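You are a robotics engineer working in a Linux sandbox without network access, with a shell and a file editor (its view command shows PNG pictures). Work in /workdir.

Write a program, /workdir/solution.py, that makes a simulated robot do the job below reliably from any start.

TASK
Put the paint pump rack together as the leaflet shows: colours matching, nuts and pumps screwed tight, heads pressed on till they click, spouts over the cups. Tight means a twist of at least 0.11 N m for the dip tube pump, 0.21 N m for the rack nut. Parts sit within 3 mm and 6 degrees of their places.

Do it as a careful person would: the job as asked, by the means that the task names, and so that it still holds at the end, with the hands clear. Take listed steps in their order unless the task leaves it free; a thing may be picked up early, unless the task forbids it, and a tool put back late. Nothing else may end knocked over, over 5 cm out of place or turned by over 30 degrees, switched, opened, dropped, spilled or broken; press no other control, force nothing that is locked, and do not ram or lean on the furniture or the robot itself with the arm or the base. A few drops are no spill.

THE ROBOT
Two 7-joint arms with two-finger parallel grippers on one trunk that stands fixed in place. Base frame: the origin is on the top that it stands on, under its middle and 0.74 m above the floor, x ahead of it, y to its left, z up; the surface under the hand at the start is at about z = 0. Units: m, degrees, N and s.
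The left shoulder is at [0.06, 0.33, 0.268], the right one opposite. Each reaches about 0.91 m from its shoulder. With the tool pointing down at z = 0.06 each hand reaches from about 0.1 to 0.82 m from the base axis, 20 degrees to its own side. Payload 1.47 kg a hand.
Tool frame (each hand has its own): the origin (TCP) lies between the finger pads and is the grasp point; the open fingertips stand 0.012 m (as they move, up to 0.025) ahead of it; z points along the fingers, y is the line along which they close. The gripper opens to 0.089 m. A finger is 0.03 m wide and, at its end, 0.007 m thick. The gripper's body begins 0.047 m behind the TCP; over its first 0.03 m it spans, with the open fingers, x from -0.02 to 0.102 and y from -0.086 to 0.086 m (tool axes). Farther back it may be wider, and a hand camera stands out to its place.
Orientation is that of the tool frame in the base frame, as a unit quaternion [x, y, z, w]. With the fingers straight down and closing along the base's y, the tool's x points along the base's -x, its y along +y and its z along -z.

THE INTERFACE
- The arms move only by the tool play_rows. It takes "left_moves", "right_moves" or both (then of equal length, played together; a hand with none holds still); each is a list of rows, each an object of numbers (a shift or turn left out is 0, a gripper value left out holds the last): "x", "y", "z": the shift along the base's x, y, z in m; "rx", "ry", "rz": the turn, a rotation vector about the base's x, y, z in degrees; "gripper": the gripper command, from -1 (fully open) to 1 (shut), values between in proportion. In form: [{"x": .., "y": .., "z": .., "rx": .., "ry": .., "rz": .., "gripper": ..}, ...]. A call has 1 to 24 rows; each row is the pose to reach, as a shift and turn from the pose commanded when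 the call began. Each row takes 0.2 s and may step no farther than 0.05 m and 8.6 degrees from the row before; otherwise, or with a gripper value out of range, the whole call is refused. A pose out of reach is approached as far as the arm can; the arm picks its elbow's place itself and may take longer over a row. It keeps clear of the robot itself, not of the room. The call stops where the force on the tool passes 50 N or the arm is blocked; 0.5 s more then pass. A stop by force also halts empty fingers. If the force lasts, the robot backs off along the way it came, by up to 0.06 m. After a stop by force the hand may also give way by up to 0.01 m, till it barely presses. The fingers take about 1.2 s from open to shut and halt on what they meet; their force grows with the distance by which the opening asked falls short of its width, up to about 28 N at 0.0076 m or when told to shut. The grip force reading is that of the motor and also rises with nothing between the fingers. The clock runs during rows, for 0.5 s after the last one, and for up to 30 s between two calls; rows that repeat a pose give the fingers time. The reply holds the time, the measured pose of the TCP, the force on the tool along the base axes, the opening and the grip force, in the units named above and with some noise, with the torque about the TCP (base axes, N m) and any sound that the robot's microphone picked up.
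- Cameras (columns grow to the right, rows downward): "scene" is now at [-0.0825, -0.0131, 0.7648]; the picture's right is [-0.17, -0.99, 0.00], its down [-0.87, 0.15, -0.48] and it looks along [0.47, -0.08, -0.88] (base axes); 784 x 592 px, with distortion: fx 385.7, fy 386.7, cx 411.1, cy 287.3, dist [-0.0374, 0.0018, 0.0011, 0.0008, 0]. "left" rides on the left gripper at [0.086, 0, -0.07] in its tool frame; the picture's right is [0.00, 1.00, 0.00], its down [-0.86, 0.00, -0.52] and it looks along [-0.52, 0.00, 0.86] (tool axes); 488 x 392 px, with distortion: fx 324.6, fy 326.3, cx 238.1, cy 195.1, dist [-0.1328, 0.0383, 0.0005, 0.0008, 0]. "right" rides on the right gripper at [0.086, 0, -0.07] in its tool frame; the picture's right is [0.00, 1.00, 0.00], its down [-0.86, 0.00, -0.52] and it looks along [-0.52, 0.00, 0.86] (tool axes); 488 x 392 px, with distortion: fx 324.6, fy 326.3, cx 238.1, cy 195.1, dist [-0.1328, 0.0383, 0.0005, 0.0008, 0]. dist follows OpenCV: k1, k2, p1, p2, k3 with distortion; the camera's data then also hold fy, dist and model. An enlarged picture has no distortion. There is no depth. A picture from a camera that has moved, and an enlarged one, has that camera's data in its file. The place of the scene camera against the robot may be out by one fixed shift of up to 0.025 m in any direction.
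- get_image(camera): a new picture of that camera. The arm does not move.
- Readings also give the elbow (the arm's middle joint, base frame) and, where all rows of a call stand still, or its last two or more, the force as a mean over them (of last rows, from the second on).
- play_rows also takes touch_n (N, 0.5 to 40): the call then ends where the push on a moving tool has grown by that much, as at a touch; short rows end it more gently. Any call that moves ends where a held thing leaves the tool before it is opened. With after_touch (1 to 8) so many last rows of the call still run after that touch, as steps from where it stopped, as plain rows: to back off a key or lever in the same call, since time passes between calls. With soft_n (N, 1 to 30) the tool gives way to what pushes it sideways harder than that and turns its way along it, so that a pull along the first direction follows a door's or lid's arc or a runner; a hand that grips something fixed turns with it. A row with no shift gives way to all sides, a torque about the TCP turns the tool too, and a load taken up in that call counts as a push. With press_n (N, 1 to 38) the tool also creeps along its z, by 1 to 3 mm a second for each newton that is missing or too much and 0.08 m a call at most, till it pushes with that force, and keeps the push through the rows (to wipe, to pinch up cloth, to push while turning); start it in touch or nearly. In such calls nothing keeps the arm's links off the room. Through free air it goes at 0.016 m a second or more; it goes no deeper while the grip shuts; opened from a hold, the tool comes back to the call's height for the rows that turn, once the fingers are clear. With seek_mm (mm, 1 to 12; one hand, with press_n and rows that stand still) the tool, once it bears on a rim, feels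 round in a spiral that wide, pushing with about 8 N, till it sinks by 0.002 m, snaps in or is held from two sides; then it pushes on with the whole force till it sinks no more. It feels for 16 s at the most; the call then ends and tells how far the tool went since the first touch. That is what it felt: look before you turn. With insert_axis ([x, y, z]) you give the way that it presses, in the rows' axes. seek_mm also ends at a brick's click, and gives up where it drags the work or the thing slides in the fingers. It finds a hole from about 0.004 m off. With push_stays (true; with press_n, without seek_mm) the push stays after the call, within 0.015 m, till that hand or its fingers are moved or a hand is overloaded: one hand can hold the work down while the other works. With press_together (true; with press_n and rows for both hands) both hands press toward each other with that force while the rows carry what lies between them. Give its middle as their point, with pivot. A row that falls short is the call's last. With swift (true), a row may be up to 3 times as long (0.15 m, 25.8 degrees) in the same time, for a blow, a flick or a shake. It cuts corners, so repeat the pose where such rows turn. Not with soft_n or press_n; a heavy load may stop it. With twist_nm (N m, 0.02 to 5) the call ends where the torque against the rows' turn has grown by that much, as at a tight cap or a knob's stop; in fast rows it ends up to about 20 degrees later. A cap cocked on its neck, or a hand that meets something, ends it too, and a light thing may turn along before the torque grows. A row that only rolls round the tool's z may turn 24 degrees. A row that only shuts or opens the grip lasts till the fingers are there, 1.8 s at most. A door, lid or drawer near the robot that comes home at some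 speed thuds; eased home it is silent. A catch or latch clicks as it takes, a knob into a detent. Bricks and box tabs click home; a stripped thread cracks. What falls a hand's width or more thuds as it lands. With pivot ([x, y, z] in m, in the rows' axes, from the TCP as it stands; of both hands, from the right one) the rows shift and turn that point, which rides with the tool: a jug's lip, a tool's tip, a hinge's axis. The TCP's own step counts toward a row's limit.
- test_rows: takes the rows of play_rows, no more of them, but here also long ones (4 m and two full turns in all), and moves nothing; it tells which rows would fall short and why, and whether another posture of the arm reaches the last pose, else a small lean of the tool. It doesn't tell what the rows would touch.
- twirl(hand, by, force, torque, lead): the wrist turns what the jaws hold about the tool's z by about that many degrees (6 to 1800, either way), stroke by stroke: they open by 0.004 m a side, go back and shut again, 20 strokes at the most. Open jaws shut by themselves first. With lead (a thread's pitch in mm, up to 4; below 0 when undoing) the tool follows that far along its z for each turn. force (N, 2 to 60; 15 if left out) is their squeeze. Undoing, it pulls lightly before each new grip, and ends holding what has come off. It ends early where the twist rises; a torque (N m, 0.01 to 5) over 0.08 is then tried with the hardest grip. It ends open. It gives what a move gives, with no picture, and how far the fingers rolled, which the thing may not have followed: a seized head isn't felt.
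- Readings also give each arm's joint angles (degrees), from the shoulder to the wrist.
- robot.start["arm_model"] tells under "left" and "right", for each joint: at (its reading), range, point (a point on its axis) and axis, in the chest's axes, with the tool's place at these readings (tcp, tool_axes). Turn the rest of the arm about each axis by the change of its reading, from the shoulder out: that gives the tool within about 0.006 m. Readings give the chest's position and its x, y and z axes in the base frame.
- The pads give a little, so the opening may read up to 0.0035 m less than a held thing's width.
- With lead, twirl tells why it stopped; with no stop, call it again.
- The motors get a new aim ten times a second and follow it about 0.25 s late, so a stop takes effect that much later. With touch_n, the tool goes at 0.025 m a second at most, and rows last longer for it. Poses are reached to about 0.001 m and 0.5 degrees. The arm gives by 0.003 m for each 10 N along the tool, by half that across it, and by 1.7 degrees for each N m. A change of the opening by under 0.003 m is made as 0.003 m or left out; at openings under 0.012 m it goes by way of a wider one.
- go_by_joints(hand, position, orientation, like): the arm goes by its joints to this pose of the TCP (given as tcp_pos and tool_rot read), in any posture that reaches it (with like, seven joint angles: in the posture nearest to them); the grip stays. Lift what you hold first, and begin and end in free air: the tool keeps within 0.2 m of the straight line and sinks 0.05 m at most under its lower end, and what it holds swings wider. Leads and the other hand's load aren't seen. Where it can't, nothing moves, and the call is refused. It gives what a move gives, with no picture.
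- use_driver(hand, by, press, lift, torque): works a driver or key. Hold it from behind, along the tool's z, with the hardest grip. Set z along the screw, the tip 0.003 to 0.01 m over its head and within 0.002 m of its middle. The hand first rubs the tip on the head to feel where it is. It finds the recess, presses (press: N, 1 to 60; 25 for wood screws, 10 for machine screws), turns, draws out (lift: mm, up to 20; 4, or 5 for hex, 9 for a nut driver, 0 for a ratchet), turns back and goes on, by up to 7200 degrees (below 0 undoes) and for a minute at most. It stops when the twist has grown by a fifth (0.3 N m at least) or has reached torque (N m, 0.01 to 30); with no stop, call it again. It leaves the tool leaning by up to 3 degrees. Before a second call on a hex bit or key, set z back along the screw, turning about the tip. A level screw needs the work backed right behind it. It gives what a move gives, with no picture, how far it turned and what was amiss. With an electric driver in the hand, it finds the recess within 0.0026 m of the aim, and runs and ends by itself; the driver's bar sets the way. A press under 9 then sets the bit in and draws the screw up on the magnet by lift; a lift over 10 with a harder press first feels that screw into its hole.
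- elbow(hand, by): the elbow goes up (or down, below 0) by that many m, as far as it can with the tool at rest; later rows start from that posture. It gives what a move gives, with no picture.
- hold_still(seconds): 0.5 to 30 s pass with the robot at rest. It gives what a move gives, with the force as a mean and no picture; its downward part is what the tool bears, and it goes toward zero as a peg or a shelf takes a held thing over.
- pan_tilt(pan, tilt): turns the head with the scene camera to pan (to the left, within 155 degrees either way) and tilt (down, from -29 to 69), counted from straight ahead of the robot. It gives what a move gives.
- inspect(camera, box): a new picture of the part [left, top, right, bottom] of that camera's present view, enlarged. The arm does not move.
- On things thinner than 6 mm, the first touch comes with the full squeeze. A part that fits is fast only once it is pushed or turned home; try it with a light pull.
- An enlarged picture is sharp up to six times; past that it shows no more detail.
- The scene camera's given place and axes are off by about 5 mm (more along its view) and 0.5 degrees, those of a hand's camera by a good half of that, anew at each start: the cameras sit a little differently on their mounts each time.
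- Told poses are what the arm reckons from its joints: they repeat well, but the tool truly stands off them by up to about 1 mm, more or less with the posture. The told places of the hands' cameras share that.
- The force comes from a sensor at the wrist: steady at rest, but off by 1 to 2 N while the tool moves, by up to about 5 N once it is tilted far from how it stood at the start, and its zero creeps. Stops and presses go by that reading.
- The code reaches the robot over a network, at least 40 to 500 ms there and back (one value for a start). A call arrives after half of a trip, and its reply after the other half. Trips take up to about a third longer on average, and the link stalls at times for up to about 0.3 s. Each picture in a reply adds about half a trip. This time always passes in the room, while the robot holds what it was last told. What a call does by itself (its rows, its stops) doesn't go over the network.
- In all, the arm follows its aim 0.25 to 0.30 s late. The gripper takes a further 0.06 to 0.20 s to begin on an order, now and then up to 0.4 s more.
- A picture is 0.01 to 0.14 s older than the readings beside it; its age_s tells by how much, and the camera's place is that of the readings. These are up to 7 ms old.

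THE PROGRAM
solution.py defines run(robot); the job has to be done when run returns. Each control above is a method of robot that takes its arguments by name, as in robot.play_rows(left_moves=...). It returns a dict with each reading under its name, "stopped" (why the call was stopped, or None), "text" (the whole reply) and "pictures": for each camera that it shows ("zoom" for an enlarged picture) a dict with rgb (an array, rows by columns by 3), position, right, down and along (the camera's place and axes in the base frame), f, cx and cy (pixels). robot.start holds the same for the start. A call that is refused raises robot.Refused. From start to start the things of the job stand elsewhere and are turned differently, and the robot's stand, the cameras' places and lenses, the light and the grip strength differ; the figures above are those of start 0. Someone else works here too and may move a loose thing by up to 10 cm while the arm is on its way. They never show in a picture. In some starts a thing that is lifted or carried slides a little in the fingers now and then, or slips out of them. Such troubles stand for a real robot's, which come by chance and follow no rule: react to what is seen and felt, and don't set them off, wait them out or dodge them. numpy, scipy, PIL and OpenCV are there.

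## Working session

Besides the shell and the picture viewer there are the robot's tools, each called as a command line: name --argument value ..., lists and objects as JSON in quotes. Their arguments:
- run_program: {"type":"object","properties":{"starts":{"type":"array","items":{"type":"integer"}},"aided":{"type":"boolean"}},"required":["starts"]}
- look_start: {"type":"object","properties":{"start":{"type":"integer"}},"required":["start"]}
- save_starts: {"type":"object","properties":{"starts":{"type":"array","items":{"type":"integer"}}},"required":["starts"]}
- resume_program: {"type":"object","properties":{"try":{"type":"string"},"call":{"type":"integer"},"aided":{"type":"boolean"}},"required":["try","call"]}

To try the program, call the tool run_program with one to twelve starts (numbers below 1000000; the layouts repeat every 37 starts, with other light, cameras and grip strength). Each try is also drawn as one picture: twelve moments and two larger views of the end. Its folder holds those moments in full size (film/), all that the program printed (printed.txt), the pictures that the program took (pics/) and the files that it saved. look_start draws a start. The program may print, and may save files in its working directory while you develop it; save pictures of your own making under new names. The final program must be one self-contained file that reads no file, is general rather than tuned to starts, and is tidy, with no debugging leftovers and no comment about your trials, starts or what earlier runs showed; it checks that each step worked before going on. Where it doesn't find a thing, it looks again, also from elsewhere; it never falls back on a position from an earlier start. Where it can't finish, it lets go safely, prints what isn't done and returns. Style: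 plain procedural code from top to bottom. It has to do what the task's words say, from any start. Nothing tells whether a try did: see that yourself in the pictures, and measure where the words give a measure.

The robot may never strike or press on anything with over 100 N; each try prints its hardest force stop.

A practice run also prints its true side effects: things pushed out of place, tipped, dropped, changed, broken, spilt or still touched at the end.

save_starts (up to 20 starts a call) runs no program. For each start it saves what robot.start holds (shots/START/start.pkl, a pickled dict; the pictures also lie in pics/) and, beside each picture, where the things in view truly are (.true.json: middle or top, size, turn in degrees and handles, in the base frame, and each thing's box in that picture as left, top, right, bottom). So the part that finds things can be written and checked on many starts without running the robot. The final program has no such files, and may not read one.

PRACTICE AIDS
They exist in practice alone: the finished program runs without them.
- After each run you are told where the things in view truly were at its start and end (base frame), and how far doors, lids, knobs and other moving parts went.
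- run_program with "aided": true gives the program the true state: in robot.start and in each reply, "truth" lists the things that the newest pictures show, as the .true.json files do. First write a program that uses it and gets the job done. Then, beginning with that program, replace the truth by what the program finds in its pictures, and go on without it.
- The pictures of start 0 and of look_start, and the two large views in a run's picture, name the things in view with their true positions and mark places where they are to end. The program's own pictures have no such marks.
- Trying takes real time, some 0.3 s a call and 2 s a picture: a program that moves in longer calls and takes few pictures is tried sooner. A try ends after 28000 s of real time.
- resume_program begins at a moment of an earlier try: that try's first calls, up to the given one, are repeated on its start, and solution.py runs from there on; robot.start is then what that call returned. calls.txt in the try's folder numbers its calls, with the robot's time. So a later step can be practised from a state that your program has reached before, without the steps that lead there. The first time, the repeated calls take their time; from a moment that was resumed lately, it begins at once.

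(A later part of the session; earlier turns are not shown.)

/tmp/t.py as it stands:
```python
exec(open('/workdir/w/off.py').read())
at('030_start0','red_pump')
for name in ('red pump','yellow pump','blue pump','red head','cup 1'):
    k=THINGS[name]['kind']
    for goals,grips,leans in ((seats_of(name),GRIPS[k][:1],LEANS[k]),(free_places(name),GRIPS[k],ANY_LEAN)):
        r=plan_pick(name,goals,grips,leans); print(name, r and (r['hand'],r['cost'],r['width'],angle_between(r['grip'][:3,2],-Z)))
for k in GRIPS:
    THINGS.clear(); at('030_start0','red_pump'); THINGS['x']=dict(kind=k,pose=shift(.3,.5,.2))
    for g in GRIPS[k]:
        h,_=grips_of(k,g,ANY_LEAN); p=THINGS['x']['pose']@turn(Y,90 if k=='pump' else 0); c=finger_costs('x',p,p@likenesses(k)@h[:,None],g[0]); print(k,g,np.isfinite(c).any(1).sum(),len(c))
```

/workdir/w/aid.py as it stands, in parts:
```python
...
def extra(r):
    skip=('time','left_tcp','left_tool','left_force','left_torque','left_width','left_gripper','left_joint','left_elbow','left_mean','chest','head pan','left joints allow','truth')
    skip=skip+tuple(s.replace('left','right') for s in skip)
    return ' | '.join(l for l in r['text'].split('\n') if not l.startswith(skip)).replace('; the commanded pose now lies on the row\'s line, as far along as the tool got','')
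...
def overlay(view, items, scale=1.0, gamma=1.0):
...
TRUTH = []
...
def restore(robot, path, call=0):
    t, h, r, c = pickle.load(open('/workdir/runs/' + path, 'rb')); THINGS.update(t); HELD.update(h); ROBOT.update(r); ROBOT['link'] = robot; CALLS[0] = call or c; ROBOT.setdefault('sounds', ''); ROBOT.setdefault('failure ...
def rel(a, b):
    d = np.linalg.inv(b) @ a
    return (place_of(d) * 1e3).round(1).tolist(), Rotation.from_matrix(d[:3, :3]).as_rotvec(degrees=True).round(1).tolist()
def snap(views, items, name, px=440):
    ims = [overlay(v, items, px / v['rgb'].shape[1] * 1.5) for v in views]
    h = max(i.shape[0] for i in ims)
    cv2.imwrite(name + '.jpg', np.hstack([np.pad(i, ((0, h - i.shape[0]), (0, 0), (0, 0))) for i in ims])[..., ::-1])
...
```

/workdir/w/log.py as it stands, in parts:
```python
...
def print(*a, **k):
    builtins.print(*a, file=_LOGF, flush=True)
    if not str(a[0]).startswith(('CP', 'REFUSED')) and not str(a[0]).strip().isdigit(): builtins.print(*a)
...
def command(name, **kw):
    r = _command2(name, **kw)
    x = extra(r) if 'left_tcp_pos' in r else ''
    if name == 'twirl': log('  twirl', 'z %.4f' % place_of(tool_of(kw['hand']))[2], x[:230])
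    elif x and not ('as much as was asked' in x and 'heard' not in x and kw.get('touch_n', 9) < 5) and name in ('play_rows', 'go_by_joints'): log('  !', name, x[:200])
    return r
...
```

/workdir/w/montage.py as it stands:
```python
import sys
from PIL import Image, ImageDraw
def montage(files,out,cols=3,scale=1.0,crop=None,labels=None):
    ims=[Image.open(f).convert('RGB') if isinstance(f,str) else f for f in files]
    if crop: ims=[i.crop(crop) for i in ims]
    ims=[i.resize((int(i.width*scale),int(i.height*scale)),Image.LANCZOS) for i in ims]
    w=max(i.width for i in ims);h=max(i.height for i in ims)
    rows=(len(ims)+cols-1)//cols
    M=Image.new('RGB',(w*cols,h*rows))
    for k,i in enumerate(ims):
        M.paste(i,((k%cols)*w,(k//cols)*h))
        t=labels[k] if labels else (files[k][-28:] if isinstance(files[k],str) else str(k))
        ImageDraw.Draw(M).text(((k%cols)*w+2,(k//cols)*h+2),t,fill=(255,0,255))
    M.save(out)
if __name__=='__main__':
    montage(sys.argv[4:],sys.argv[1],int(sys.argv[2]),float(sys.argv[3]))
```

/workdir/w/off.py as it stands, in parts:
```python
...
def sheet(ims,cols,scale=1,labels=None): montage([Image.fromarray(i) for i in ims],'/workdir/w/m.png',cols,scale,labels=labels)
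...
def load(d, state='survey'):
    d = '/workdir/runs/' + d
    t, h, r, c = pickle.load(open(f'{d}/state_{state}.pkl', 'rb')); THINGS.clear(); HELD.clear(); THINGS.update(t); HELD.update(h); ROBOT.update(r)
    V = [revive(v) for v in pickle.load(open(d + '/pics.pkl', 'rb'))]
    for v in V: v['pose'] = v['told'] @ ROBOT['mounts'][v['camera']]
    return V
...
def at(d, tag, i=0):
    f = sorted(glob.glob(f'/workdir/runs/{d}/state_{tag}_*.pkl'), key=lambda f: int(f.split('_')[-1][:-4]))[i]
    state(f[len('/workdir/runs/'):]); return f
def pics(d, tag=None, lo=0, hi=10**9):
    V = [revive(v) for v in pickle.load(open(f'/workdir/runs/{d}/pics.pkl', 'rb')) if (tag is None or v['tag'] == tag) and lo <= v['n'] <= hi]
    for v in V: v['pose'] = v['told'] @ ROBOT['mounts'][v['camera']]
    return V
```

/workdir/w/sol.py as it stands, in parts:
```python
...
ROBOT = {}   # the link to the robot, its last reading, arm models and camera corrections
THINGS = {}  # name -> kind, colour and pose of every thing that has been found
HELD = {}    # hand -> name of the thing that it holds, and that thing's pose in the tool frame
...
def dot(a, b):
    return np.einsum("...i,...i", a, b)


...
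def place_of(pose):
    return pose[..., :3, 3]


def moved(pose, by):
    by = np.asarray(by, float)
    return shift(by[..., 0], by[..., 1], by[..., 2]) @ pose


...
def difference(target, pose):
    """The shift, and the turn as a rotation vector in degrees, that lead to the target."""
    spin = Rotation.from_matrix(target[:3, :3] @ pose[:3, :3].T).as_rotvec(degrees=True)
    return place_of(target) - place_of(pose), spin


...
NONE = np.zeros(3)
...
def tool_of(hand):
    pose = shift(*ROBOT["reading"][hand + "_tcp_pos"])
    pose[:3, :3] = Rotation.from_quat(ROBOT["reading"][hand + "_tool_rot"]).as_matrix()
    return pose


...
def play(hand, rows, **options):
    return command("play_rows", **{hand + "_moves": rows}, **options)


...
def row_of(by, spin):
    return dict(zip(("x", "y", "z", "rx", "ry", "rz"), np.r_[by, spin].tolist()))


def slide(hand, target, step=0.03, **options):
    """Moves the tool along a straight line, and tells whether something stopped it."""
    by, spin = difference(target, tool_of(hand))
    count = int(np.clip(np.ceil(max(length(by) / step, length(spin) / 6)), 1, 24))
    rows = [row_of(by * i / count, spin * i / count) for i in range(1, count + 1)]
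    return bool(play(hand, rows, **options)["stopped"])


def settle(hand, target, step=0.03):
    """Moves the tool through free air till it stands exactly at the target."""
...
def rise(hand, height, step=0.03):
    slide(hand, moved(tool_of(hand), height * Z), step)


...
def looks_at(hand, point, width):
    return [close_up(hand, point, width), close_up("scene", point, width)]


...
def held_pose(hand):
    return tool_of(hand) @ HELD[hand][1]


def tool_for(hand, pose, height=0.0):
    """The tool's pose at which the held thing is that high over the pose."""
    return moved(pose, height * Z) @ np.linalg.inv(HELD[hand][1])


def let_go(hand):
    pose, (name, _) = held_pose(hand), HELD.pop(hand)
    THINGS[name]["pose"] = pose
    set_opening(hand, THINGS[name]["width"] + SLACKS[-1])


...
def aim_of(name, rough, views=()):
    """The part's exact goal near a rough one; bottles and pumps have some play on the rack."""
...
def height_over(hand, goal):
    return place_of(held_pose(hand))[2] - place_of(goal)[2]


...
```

View /workdir/runs/031_start1/film.png

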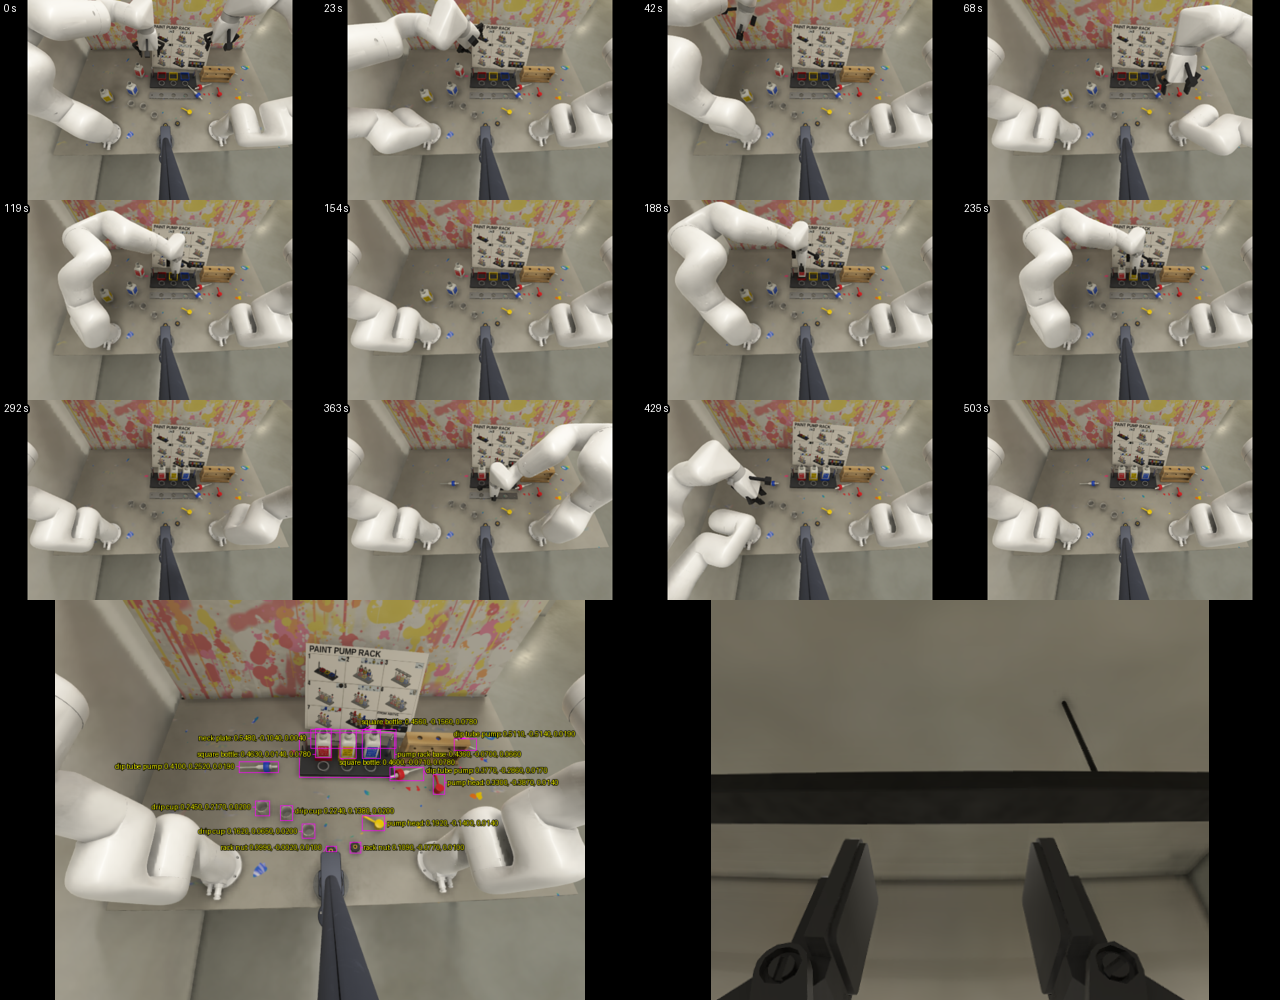

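View /workdir/runs/031_start3/film.png

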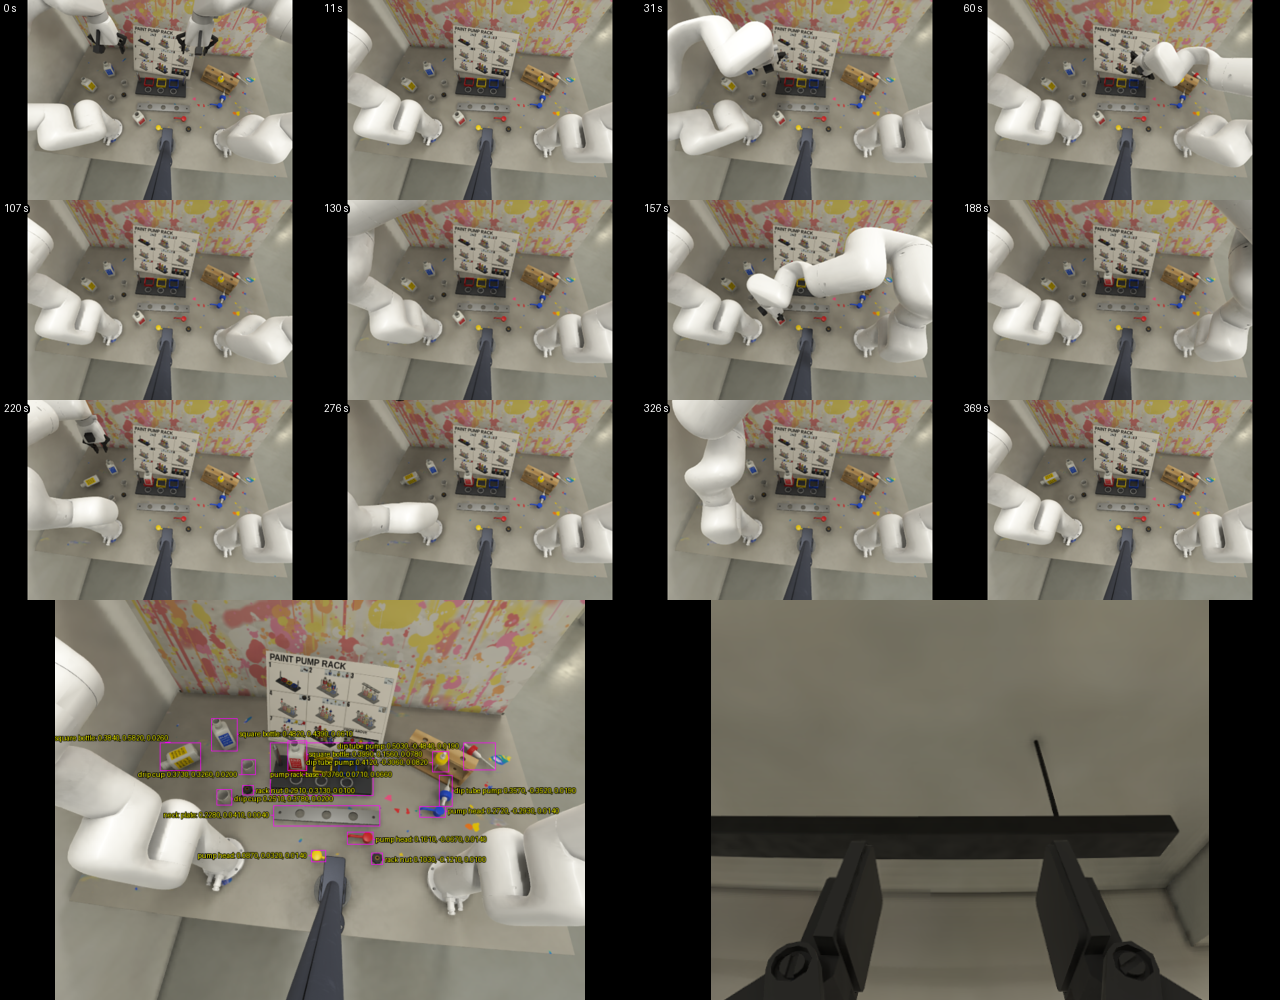

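```bash
cd /workdir && sed -n '205,240p' runs/031_start1/calls.txt | cut -c1-220; echo; sed -n '100,128p' runs/031_start3/calls.txt | cut -c1-220; grep -h -E "hold " runs/03[01]_*/log.txt | awk '{print}' | python3 -c "
import sys,re
for l in sys.stdin:
    n=[abs(float(x)) for x in re.findall(r'-?\d+\.\d+',l)]
    if len(n)>6 and (max(n[1:4])>2 or max(n[4:7])>3): print(l.rstrip())
"
```

```text
205 341.5 s go_by_joints
206 344.4 s go_by_joints
207 347.4 s go_by_joints
208 350.3 s go_by_joints
209 351.7 s play_rows
210 351.9 s get_image
211 352.1 s inspect
212 356.5 s play_rows
213 358.2 s play_rows
214 358.4 s inspect
215 358.6 s inspect
216 359.7 s play_rows
217 360.6 s play_rows
218 361.5 s play_rows
219 363.4 s play_rows
220 364.9 s play_rows
221 366.2 s play_rows
222 367.4 s play_rows
223 368.7 s play_rows
224 370.2 s play_rows
225 371.9 s go_by_joints
226 372.0 s get_image
227 372.3 s inspect
228 373.9 s play_rows
229 375.2 s play_rows
230 378.3 s play_rows
231 381.1 s go_by_joints
232 383.7 s go_by_joints
233 386.3 s go_by_joints
234 388.8 s go_by_joints
235 389.0 s get_image
236 392.4 s go_by_joints
237 393.6 s go_by_joints
238 393.8 s get_image
239 397.2 s go_by_joints
240 400.0 s go_by_joints

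100 184.7 s inspect
101 187.8 s go_by_joints
102 190.1 s go_by_joints
103 192.0 s go_by_joints
104 194.3 s go_by_joints
105 195.8 s go_by_joints
106 198.1 s go_by_joints
107 200.3 s play_rows
108 200.5 s get_image
109 200.8 s inspect
110 205.0 s play_rows
111 206.7 s play_rows
112 206.9 s inspect
113 207.1 s inspect
114 208.2 s play_rows
115 209.0 s play_rows
116 209.9 s play_rows
117 211.8 s play_rows
118 213.1 s play_rows
119 214.2 s play_rows
120 215.3 s play_rows
121 216.6 s play_rows
122 218.1 s play_rows
123 220.0 s go_by_joints
124 221.3 s play_rows
125 224.4 s play_rows
126 226.6 s go_by_joints
127 228.7 s go_by_joints
128 230.6 s go_by_joints
   223   hold 0.72 ([-0.4, -0.1, -2.1], [-0.1, 0.4, 1.0]) w 0.0521
   326   hold 0.62 ([2.8, 0.0, 1.0], [-0.1, 0.0, -0.0]) w 0.0381
   831   hold 0.83 ([4.1, 2.0, -1.3], [0.6, -1.3, -0.0]) w 0.03
  1156   hold 0.56 ([3.3, 0.5, -1.7], [0.1, -0.7, 0.1]) w 0.0372
  1708   hold 0.61 ([-2.5, -0.3, 0.6], [0.2, 4.4, 1.0]) w 0.0288
   372   hold 0.55 ([-0.8, -2.2, -4.5], [0.1, 0.2, 0.4]) w 0.0521
  1373   hold 0.59 ([-0.7, -0.3, -0.1], [-3.8, 6.3, -3.6]) w 0.0289
  1549   hold 0.69 ([-0.8, 0.7, 0.5], [-0.0, 0.0, -3.2]) w 0.0291
```

```bash
cd /workdir && for s in 5 20 32; do echo == $s; awk '/^CP (red|yellow|blue)_pump/{p=1} /^CP cup/{p=0} p' runs/031_start$s/log.txt | grep -E "^CP|plan|hold|is_down|does not|seat" | cut -c1-120 | awk '/is_down False/{printf "%s%s%s ", $4,$5,$6; next} {print}' ; done
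```

```text
== 5
CP red_pump 397 t 867.3 real 893
   867  plan red pump  ('right', 4.0, 0.014, 0.038, 'lean', 30, 'way', [0.0, 0.0, 0.03]) cpu 0.8
   908   hold 0.54 ([0.5, 0.5, -1.1], [0.5, -0.7, -0.1]) w 0.0384
   910   hold 0.47 ([0.3, -0.1, -0.2], [0.1, 0.3, -0.0]) w 0.0384
   919   is_down True [-0.5, -0.3, 0.4] F [-0.6, -0.7, 2.5] w 0.0384 
   943   is_down True [0.2, 0.3, 0.2] F [0.2, 0.0, 0.6] w 0.0384 
  1005   seat red pump ([-1.1, 0.5, 1.0], [-0.3, 0.2, 0.0]) score 0.55 seen 1.60
CP yellow_pump 465 t 1005.4 real 1020
  1005  plan yellow pump  ('right', 7.2, 0.014, 0.038, 'lean', 60, 'way', [-0.021, 0.021, 0.03]) cpu 0.3
  1049   hold 0.59 ([0.2, 0.2, -0.4], [-0.1, 0.3, 0.0]) w 0.0371
  1052   hold 0.63 ([-0.2, 0.1, -0.2], [-0.0, -0.1, 0.0]) w 0.0371
  1060   is_down True [0.1, 0.1, -0.2] F [-1.6, -2.1, 2.2] w 0.0371 
  1082   is_down True [0.5, -0.4, -0.4] F [-0.7, 0.8, 0.4] w 0.0371 
  1144   seat yellow pump ([-1.0, -1.1, -0.7], [0.1, 0.1, -0.0]) score 0.66 seen 1.58
CP blue_pump 528 t 1144.5 real 1161
  1144  plan blue pump  ('right', 3.4, 0.014, 0.038, 'lean', 30, 'way', [0.0, 0.0, 0.03]) cpu 1.1
  1176   hold 0.59 ([0.0, 0.1, -0.8], [-0.1, -0.4, 0.0]) w 0.0368
  1178   hold 0.65 ([1.5, -0.4, -1.2], [0.3, 0.3, 0.0]) w 0.0368
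[0.3,0.5,5.5] [-0.2,0.1,6.3] [-0.3,-0.1,6.5] [-0.5,-0.0,6.8] [-0.3,-0.5,6.4] [-0.7,-0.6,6.0] [-0.4,-0.2,6.6] [0.3,0.4,6.4] [-0.2,0.0,6.8] [-0.7,-0.4,6.8] [-0.1,-0.2,6.6] [-0.5,-0.4,6.6] [0.2,0.4,6.6] blue pump: the blue pump does not go in
  1231   hold 0.63 ([-0.3, 0.0, 0.4], [-0.3, 0.0, 0.1]) w 0.0368
CP blue_pump 607 t 1242.0 real 1280
  1242  plan blue pump  ('right', 4.3, 0.014, 0.038, 'lean', 30, 'way', [0.0, 0.0, 0.03]) cpu 1.7
  1270   hold 0.58 ([0.6, 0.1, -0.6], [-0.0, -0.7, -0.0]) w 0.0371
  1272   hold 0.48 ([-0.3, 0.1, -0.1], [-0.1, -0.0, 0.0]) w 0.0371
[1.4,-0.1,3.5] [-0.2,-0.3,6.9] [0.1,0.5,7.2] [-0.2,0.6,7.1] [-0.2,0.1,6.7]   1294   is_down True [0.6, -0.6, 3.4] F [0.5, 1.9, -8.8] w 0.0371 
  1322   is_down True [0.3, 0.3, -0.1] F [0.2, 0.0, 0.7] w 0.0371 
  1384   seat blue pump ([-0.2, -0.5, 1.2], [-0.2, 0.0, -0.0]) score 0.59 seen 1.60
== 20
CP red_pump 330 t 836.7 real 877
   837  plan red pump  ('right', 8.2, 0.014, 0.038, 'lean', 60, 'way', [0.0, 0.0, 0.03]) cpu 0.6
   870   hold 0.56 ([-0.2, -0.0, 0.0], [-0.2, 0.1, 0.0]) w 0.0372
   873   hold 0.60 ([-0.5, 0.2, 0.1], [0.0, 0.0, 0.0]) w 0.0372
   883   is_down True [1.1, -0.6, 0.3] F [-0.1, 0.8, -3.0] w 0.0372 
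   907   is_down True [0.1, 0.1, 0.4] F [0.4, -0.3, 0.2] w 0.0372 
   968   seat red pump ([-0.0, -0.4, -0.0], [0.2, 0.2, 0.0]) score 0.60 seen 1.60
CP yellow_pump 382 t 968.4 real 1008
   968  plan yellow pump  ('right', 3.4, 0.014, 0.038, 'lean', 15, 'way', [0.0, 0.0, 0.03]) cpu 1.1
   977  plan yellow pump  ('right', 3.6, 0.014, 0.038, 'lean', 30, 'way', [0.0, 0.0, 0.03]) cpu 0.9
  1007   hold 0.57 ([0.3, 0.2, -1.8], [0.1, 0.3, -0.0]) w 0.0372
  1010   hold 0.53 ([0.8, 0.1, -0.5], [-0.0, 0.2, 0.0]) w 0.0372
  1020   is_down True [-0.0, 0.3, 0.9] F [-0.4, -0.6, -1.0] w 0.0372 
  1052   is_down True [-0.8, 0.0, -0.1] F [0.0, -0.9, 0.2] w 0.0372 
  1116   seat yellow pump ([-0.6, -1.0, -1.2], [-0.5, -0.1, -0.0]) score 0.57 seen 1.54
CP blue_pump 445 t 1115.7 real 1153
  1116  plan blue pump  ('right', 3.1, 0.014, 0.038, 'lean', 30, 'way', [0.0, 0.0, 0.03]) cpu 1.0
  1156   hold 0.56 ([3.3, 0.5, -1.7], [0.1, -0.7, 0.1]) w 0.0372
  1158   hold 0.56 ([-0.0, -0.0, -0.0], [0.0, 0.1, -0.0]) w 0.0372
[-0.5,-0.1,6.4] [0.6,0.3,6.8] [-0.8,-0.1,5.6] [0.3,0.0,6.8] [-0.1,-0.2,6.6] [-0.7,-0.4,6.3] [0.3,0.3,6.8] [2.0,0.2,6.9] [-1.6,-0.7,5.5] [-0.1,0.1,6.7] [1.7,-0.3,7.3] [-0.6,-0.6,6.9] [-0.3,1.7,6.8] blue pump: the blue pump does not go in
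  1223   hold 0.68 ([-0.3, -0.2, 0.6], [-0.4, 0.0, 0.1]) w 0.0372
CP blue_pump 525 t 1235.0 real 1296
  1235  plan blue pump  ('left', 5.2, 0.014, 0.038, 'lean', 30, 'way', [0.0, 0.0, 0.03]) cpu 1.4
  1275   hold 0.63 ([0.4, -0.4, -0.2], [-0.3, 0.4, 0.0]) w 0.0372
  1278   hold 0.57 ([0.3, -0.1, 0.1], [-0.1, -0.3, 0.0]) w 0.0372
  1288   is_down True [0.6, -0.1, 0.3] F [-0.4, -0.5, 0.8] w 0.0372 
  1310   is_down True [0.0, -0.1, -0.1] F [-0.4, -0.2, 0.8] w 0.0372 
  1372   seat blue pump ([-0.3, -1.0, 1.5], [-0.2, 0.0, 0.0]) score 0.51 seen 1.58
== 32
CP red_pump 300 t 706.2 real 770
   706  plan red pump  ('right', 5.1, 0.014, 0.038, 'lean', 45, 'way', [0.0, 0.0, 0.03]) cpu 0.7
   741   hold 0.50 ([0.0, 0.2, -1.2], [0.3, -0.1, -0.0]) w 0.0385
   743   hold 0.40 ([-0.7, 0.0, -0.0], [-0.3, 0.3, 0.1]) w 0.0385
[0.8,0.3,3.9] [-0.2,0.4,7.2] [-0.2,-0.2,7.4] [-0.4,-0.3,7.5] [0.3,0.1,7.6] [-0.4,0.3,7.3] [-0.3,0.1,7.4] [-0.3,0.3,7.3] [-0.9,-0.2,7.4] [0.4,0.2,7.7] [-0.6,-0.1,7.5] [-0.1,-0.0,7.4] [-0.0,0.5,7.2] red pump: the red pump does not go in
   797   hold 0.65 ([1.1, -0.0, 0.1], [0.2, 0.8, -0.1]) w 0.0385
CP red_pump 381 t 807.3 real 874
   807  plan red pump  ('left', 5.1, 0.014, 0.038, 'lean', 45, 'way', [0.0, 0.0, 0.03]) cpu 1.6
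   827  plan red pump  ('left', 4.8, 0.014, 0.038, 'lean', 45, 'way', [0.0, 0.0, 0.03]) cpu 1.5
   852   hold 0.43 ([0.5, -0.4, -1.3], [-0.5, -0.2, 0.1]) w 0.0372
   854   hold 0.43 ([0.0, -0.3, -0.3], [-0.2, -0.3, 0.0]) w 0.0372
   862   is_down True [0.4, 0.6, 0.4] F [0.6, -1.5, 1.8] w 0.0372 
   881   is_down True [0.1, 0.2, -0.4] F [-0.3, -1.3, 1.5] w 0.0372 
   944   seat red pump ([-0.7, -0.2, 0.8], [-0.1, 0.0, -0.0]) score 0.54 seen 1.58
CP yellow_pump 447 t 944.2 real 1009
   944  plan yellow pump  ('right', 8.1, 0.014, 0.038, 'lean', 75, 'way', [0.0, 0.0, 0.03]) cpu 0.5
   980   hold 0.49 ([-0.2, 0.0, -0.6], [-0.4, 0.3, 0.0]) w 0.038
   982   hold 0.41 ([-0.3, 0.1, -0.6], [-0.1, 0.5, 0.0]) w 0.038
   990   is_down True [0.4, 0.1, 0.8] F [-0.7, -1.0, 2.1] w 0.038 
  1012   is_down True [0.3, -0.0, -0.2] F [-0.2, -0.5, 1.4] w 0.0385 
  1075   seat yellow pump ([-0.8, -0.6, -0.6], [0.3, 0.2, -0.0]) score 0.65 seen 1.56
CP blue_pump 508 t 1074.9 real 1138
  1075  plan blue pump  ('right', 9.2, 0.014, 0.038, 'lean', 75, 'way', [0.0, 0.0, 0.03]) cpu 0.4
  1104   hold 0.54 ([0.1, -0.0, -0.1], [-0.5, 0.6, 0.1]) w 0.0385
  1106   hold 0.55 ([-0.1, 0.0, -0.1], [-0.2, 0.5, 0.0]) w 0.0385
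  1115   is_down True [0.6, 0.1, 0.8] F [-0.7, -1.4, 2.1] w 0.0385 
  1143   is_down True [0.2, -0.1, 0.5] F [0.3, -1.4, 1.8] w 0.0372 
  1206   seat blue pump ([0.4, 0.9, 0.8], [-0.0, -0.0, -0.0]) score 0.53 seen 1.61
```

```bash
cd /workdir && cat w/build.py; cat > /tmp/a.py <<'E'
from off import *
ims=[]
for d,tag,lo,hi in (('031_start32','red_pump',300,381),('031_start5','blue_pump',528,607),('031_start20','blue_pump',445,525)):
    at(d,tag); V=pics(d,tag.replace('_',' '),lo,hi)
    print([(v['n'],v['camera']) for v in V])
    W=[v for v in V if v['held']]
    for v in W[2:4]:
        hand,(name,hold)=list(v['held'].items())[0]
        items=[(THINGS[name],v['tools'][hand]@hold),(THINGS[name.split()[0]+' bottle'],THINGS[name.split()[0]+' bottle']['pose'])]
        ims.append(cv2.resize(overlay(v,items,1.3),(634,500)))
sheet(ims,2)
E
cd w && PYTHONPATH=. python3 /tmp/a.py; sed -n '322,345p' ../runs/031_start32/calls.txt
```

```text
import glob,sys
parts=[open(f).read().strip('\n') for f in sorted(glob.glob('/workdir/src/*.py'))]
text='\n\n\n'.join(parts)+'\n'
open('/workdir/w/sol.py','w').write(text)
for f in sys.argv[1:]: text+='\n\n'+open(f).read()
open('/workdir/solution.py','w').write(text)
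print(len(text.split('\n')),'lines')
322 737.3 s go_by_joints
323 740.6 s go_by_joints
324 740.7 s get_image
325 740.8 s inspect
326 742.8 s play_rows
327 742.8 s get_image
328 742.9 s inspect
329 743.9 s play_rows
330 744.7 s play_rows
331 745.5 s play_rows
332 750.7 s play_rows
333 751.5 s play_rows
334 752.3 s play_rows
335 753.4 s play_rows
336 754.1 s play_rows
337 754.9 s play_rows
338 756.0 s play_rows
339 756.8 s play_rows
340 757.8 s play_rows
341 759.0 s play_rows
342 759.9 s play_rows
343 760.9 s play_rows
344 762.0 s play_rows
345 762.8 s play_rowsTraceback (most recent call last):
  File "/tmp/a.py", line 1, in <module>
    from off import *
  File "/workdir/w/off.py", line 2, in <module>
    exec(open('/workdir/w/sol.py').read()); exec(open('/workdir/w/aid.py').read())
    ~~~~^^^^^^^^^^^^^^^^^^^^^^^^^^^^^^^^^^
  File "<string>", line 10, in <module>
ModuleNotFoundError: No module named 'cv2'
```

View /workdir/w/m.png

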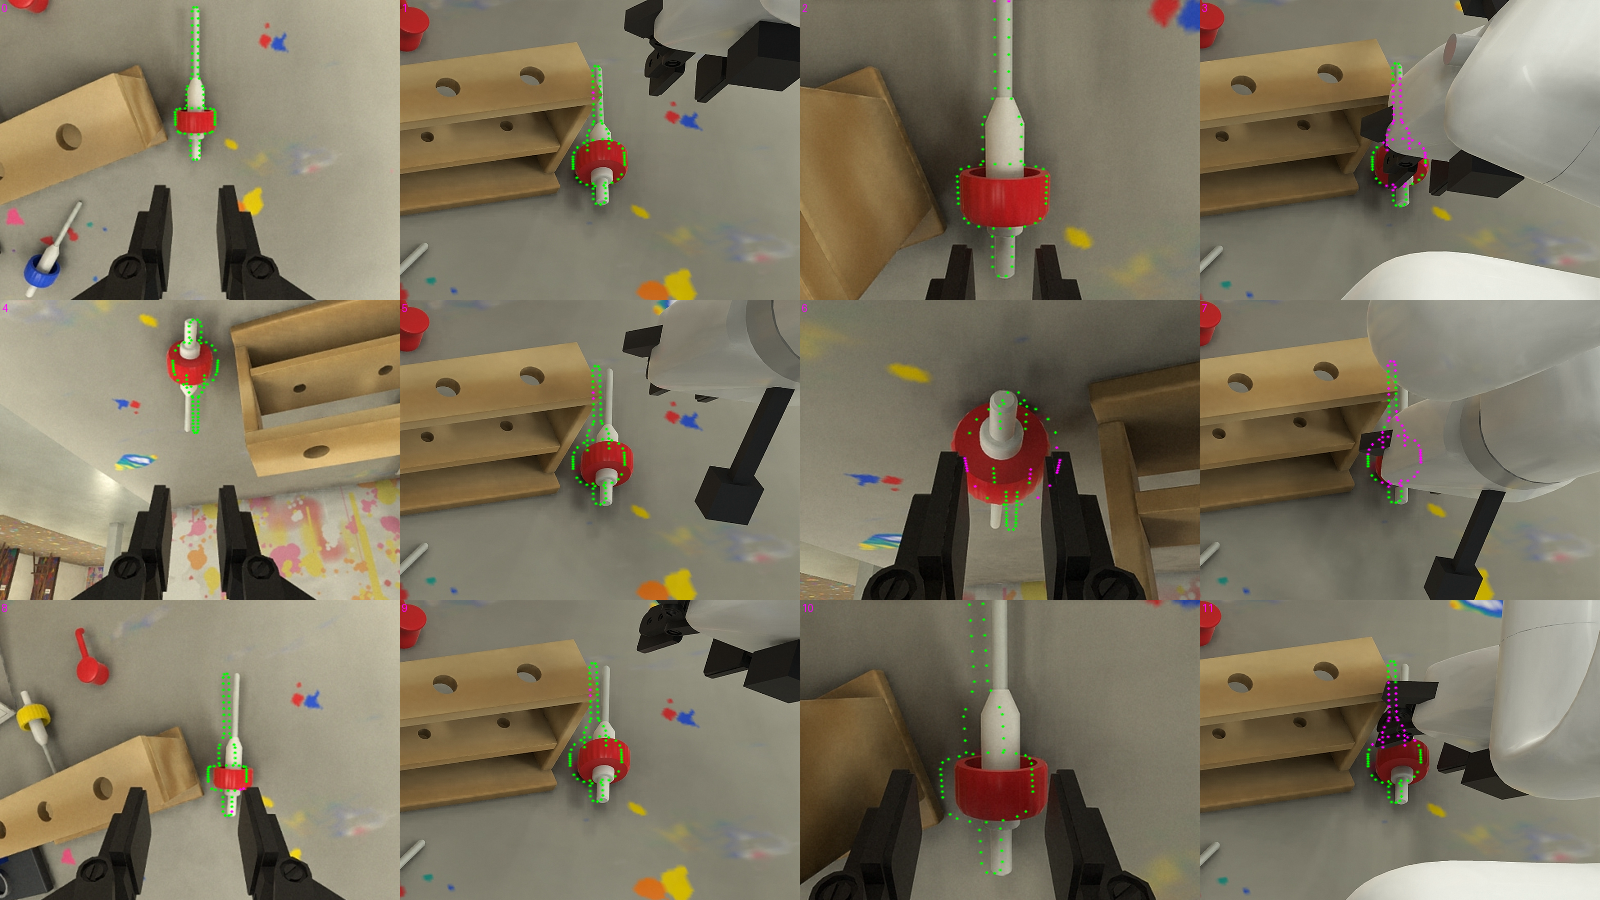

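```bash
cd /workdir/w && cp /tmp/a.py t.py && python3 t.py
```

```text
[(307, 'right'), (308, 'scene'), (311, 'right'), (312, 'scene'), (324, 'right'), (325, 'scene'), (327, 'right'), (328, 'scene'), (376, 'right'), (377, 'scene')]
[(533, 'right'), (534, 'scene'), (537, 'right'), (538, 'scene'), (551, 'right'), (552, 'scene'), (554, 'right'), (555, 'scene'), (602, 'right'), (603, 'scene')]
[(451, 'right'), (452, 'scene'), (455, 'right'), (456, 'scene'), (468, 'right'), (469, 'scene'), (471, 'right'), (472, 'scene'), (520, 'right'), (521, 'scene')]
```

View /workdir/w/m.png

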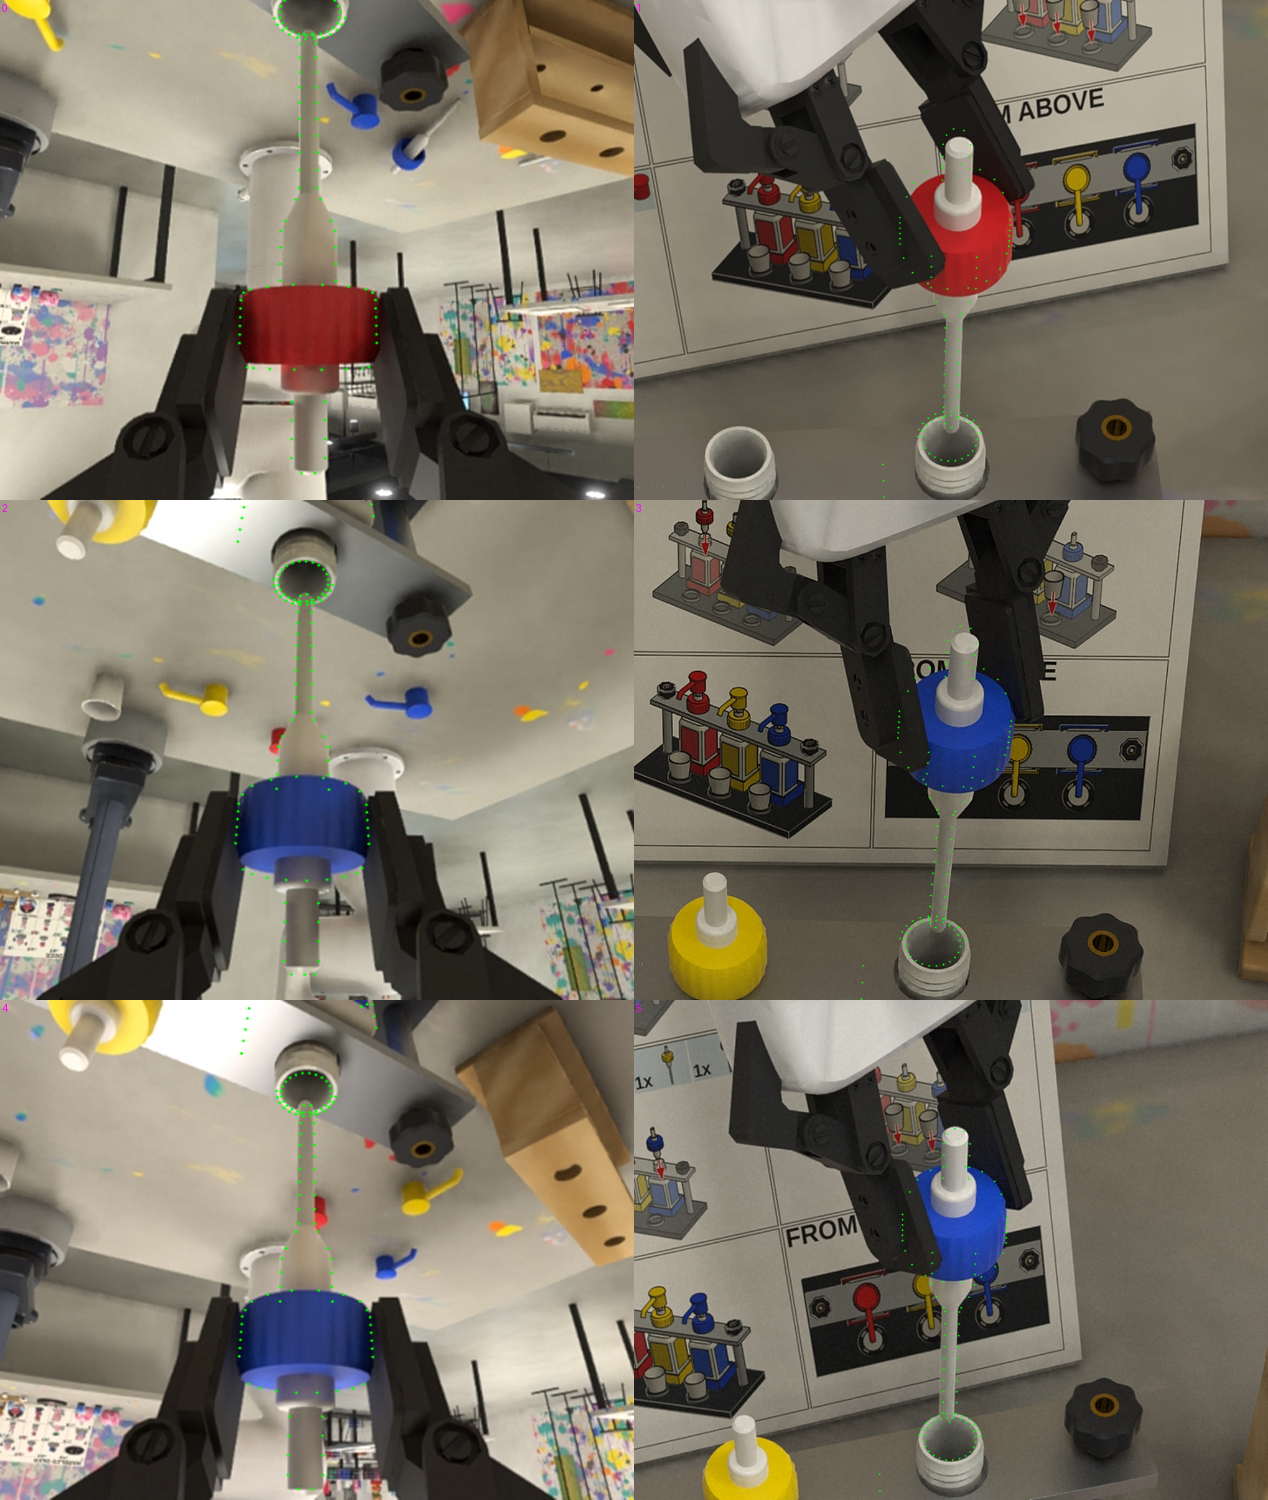

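```bash
cd /workdir && cat > w/p4.py <<'E'
def tr(kind='dip tube pump'):
    command('get_image', camera='scene')
    for t in TRUTH:
        if t['name'] in (kind, 'square bottle') and abs(t['centre'][1]-G[1,3])<0.03 and abs(t['centre'][0]-G[0,3])<0.03: builtins.print('   ', t['name'], t['centre'], t['tilt'])
def run(robot):
    global G
    restore(robot, '031_start32/state_red_pump_300.pkl', 331)
    V=[v for v in pickle.load(open('/workdir/runs/031_start32/pics.pkl','rb')) if v['n']==376]
    HELD.update(V[0]['held']); hand='right'; name='red pump'; THINGS[name]['width']=0.038
    command('hold_still', seconds=0.5)
    G=goal=aim_of(name, held_pose(hand))
    builtins.print(rel(held_pose(hand),goal), place_of(goal))
    goal=G=moved(goal, (place_of(held_pose(hand))-place_of(goal))*(1,1,0))
    tr()
    slide(hand, tool_for(hand, goal, 0.012), 0.01, touch_n=4)
    for h in (0.010,0.008,0.007,0.006,0.005,0.004,0.003,0.002,0.001,0,-0.001):
        by,spin=difference(tool_for(hand,goal,h),tool_of(hand))
        play(hand,[row_of(by,spin)]*2)
        r=ROBOT['reading']; builtins.print(h, rel(held_pose(hand),goal), r['right_force'], r['right_torque'])
        if h in (0.008,0.005,0.002,-0.001): tr()
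        if r['right_force'][2]>10: break
    snap(looks_at(hand, place_of(goal), 0.12), [], 'a')
    let_go(hand); command('hold_still', seconds=1); tr()
    snap(looks_at(hand, place_of(goal), 0.12), [], 'b')
E
python3 w/build.py w/aid.py w/log.py w/p4.py
```

```text
2081 lines
```

resume_program --try "031_start32" --call 331 --aided true

```text
start 32: the program ran to its end; ended at 770 s after 18 calls; force stops 0; side effects: none; picture: runs/032_start32/film.png
truly, at the start (base frame, m): pump rack base middle [0.42, -0.002, 0.066], turned 87.0 degrees; square bottle middle [0.345, 0.3, 0.061], turned -23.0 degrees; drip cup middle [0.229, 0.352, 0.02], turned -132.0 degrees; square bottle middle [0.471, 0.399, 0.061], turned 22.0 degrees; drip cup middle [0.441, 0.286, 0.02], turned 15.0 degrees; square bottle middle [0.091, 0.158, 0.061], turned -113.0 degrees; drip cup middle [0.2, 0.112, 0.02], turned 4.0 degrees; neck plate middle [0.27, -0.043, 0.004], turned -93.0 degrees; dip tube pump middle [0.478, -0.516, 0.019], turned 55.0 degrees; pump head middle [0.384, -0.491, 0.014], turned 24.0 degrees; dip tube pump middle [0.344, -0.545, 0.015], turned -88.0 degrees; pump head middle [0.168, -0.012, 0.014], turned -60.0 degrees; dip tube pump middle [0.238, -0.391, 0.015], turned 21.0 degrees; pump head middle [0.233, -0.277, 0.014], turned 173.0 degrees; rack nut middle [0.223, 0.203, 0.01], turned -56.0 degrees; rack nut middle [0.165, -0.241, 0.01], turned 180.0 degrees
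truly, at the end (base frame, m): pump rack base middle [0.42, -0.002, 0.066], turned 87.0 degrees; square bottle middle [0.39, -0.086, 0.078], turned -94.0 degrees; drip cup middle [0.229, 0.352, 0.02], turned -132.0 degrees; square bottle middle [0.395, -0.001, 0.078], turned -93.0 degrees; drip cup middle [0.441, 0.286, 0.02], turned 15.0 degrees; square bottle middle [0.401, 0.084, 0.078], turned -93.0 degrees; drip cup middle [0.2, 0.112, 0.02], turned 4.0 degrees; neck plate middle [0.395, -0.001, 0.118], turned -94.0 degrees; dip tube pump middle [0.392, -0.088, 0.115], turned 41.0 degrees; pump head middle [0.384, -0.491, 0.014], turned 24.0 degrees; dip tube pump middle [0.344, -0.545, 0.015], turned -88.0 degrees; pump head middle [0.168, -0.012, 0.014], turned -60.0 degrees; dip tube pump middle [0.238, -0.391, 0.015], turned 21.0 degrees; pump head middle [0.233, -0.277, 0.014], turned 173.0 degrees; rack nut middle [0.387, -0.151, 0.132], turned -43.0 degrees; rack nut middle [0.404, 0.149, 0.132], turned -86.0 degrees
([0.0, -0.8, 104.4], [0.2, -0.1, 0.2]) [ 0.3896 -0.0853  0.1315]
    square bottle [0.39, -0.086, 0.078] 0
    dip tube pump [0.388, -0.085, 0.215] 0
0.01 ([-0.5, 0.2, 10.6], [0.2, -0.1, 0.2]) [0.7, 0.1, 0.3] [0.02, 0.04, -0.04]
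0.008 ([-0.2, -0.1, 7.8], [-0.2, -0.4, 0.1]) [1.0, 0.1, 0.1] [0.01, 0.08, -0.07]
    square bottle [0.39, -0.086, 0.078] 0
    dip tube pump [0.388, -0.085, 0.118] 1
0.007 ([0.1, -0.2, 7.2], [-0.1, 0.4, 0.1]) [0.8, 0.0, 0.2] [0.02, 0.06, -0.05]
0.006 ([-0.1, 0.1, 7.0], [0.3, 0.1, 0.1]) [0.7, 0.0, 3.0] [-0.04, 0.08, -0.06]
0.005 ([-0.8, 0.3, 6.8], [0.1, -0.3, -0.5]) [0.1, -1.0, 8.2] [-0.1, 0.07, -0.07]
    square bottle [0.391, -0.086, 0.078] 0
    dip tube pump [0.389, -0.085, 0.117] 0
0.004 ([-0.6, 0.2, 6.4], [0.2, -0.1, -0.1]) [-0.9, -0.3, 14.5] [-0.26, 0.1, -0.06]
    square bottle [0.39, -0.086, 0.078] 0
    dip tube pump [0.392, -0.088, 0.115] 10
```

```bash
cd /workdir && cat > w/p4.py <<'E'
def tr(kind='dip tube pump'):
    command('get_image', camera='scene')
    ts=[t for t in TRUTH if t['name'] in (kind, 'square bottle') and abs(t['centre'][1]-G[1,3])<0.03 and abs(t['centre'][0]-G[0,3])<0.03]
    builtins.print('    truth', [(t['centre'], t['tilt']) for t in ts])
def run(robot):
    global G
    restore(robot, '031_start32/state_red_pump_300.pkl', 331)
    V=[v for v in pickle.load(open('/workdir/runs/031_start32/pics.pkl','rb')) if v['n']==376]
    HELD.update(V[0]['held']); hand='right'; name='red pump'; THINGS[name]['width']=0.038
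    command('hold_still', seconds=0.5)
    G=goal=aim_of(name, held_pose(hand))
    goal=G=moved(goal, (place_of(held_pose(hand))-place_of(goal))*(1,1,0))
    slide(hand, tool_for(hand, goal, 0.012), 0.01, touch_n=4)
    for off in ((0,0),(2,-1),(4,-1),(2,1),(2,-3),(0,1),(3.5,0.5),(1,-1)):
        aim=moved(goal,np.r_[off,0]*1e-3)
        slide(hand, tool_for(hand, goal, 0.012)); settle(hand, tool_for(hand, aim, 0.012))
        r0=command('hold_still', seconds=0.5)
        slide(hand, tool_for(hand, aim, -0.003), 0.001, touch_n=3)
        r=command('hold_still', seconds=0.5)
        builtins.print(off, 'touch', rel(held_pose(hand),aim)[0], r['right_force'])
        if height_over(hand,aim)>0.004:
            play(hand,[row_of(-0.002*Z,NONE)]); r=command('hold_still', seconds=0.5)
            F=np.array(r['right_force'])-r0['right_force']; T=np.array(r['right_torque'])-r0['right_torque']
            T=T+np.cross(place_of(tool_of(hand))-place_of(held_pose(hand)),F)
            builtins.print('   F',F,'lever',np.cross(F,T)/dot(F,F)*1e3); tr()
            r=play(hand,[{}]*4,press_n=8,seek_mm=4,insert_axis=[0,0,-1])
            builtins.print('   seek', rel(held_pose(hand),aim), extra(r)[:200], r['time'])
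        tr()
        rise(hand,0.012)
E
python3 w/build.py w/aid.py w/log.py w/p4.py
```

```text
2086 lines
```

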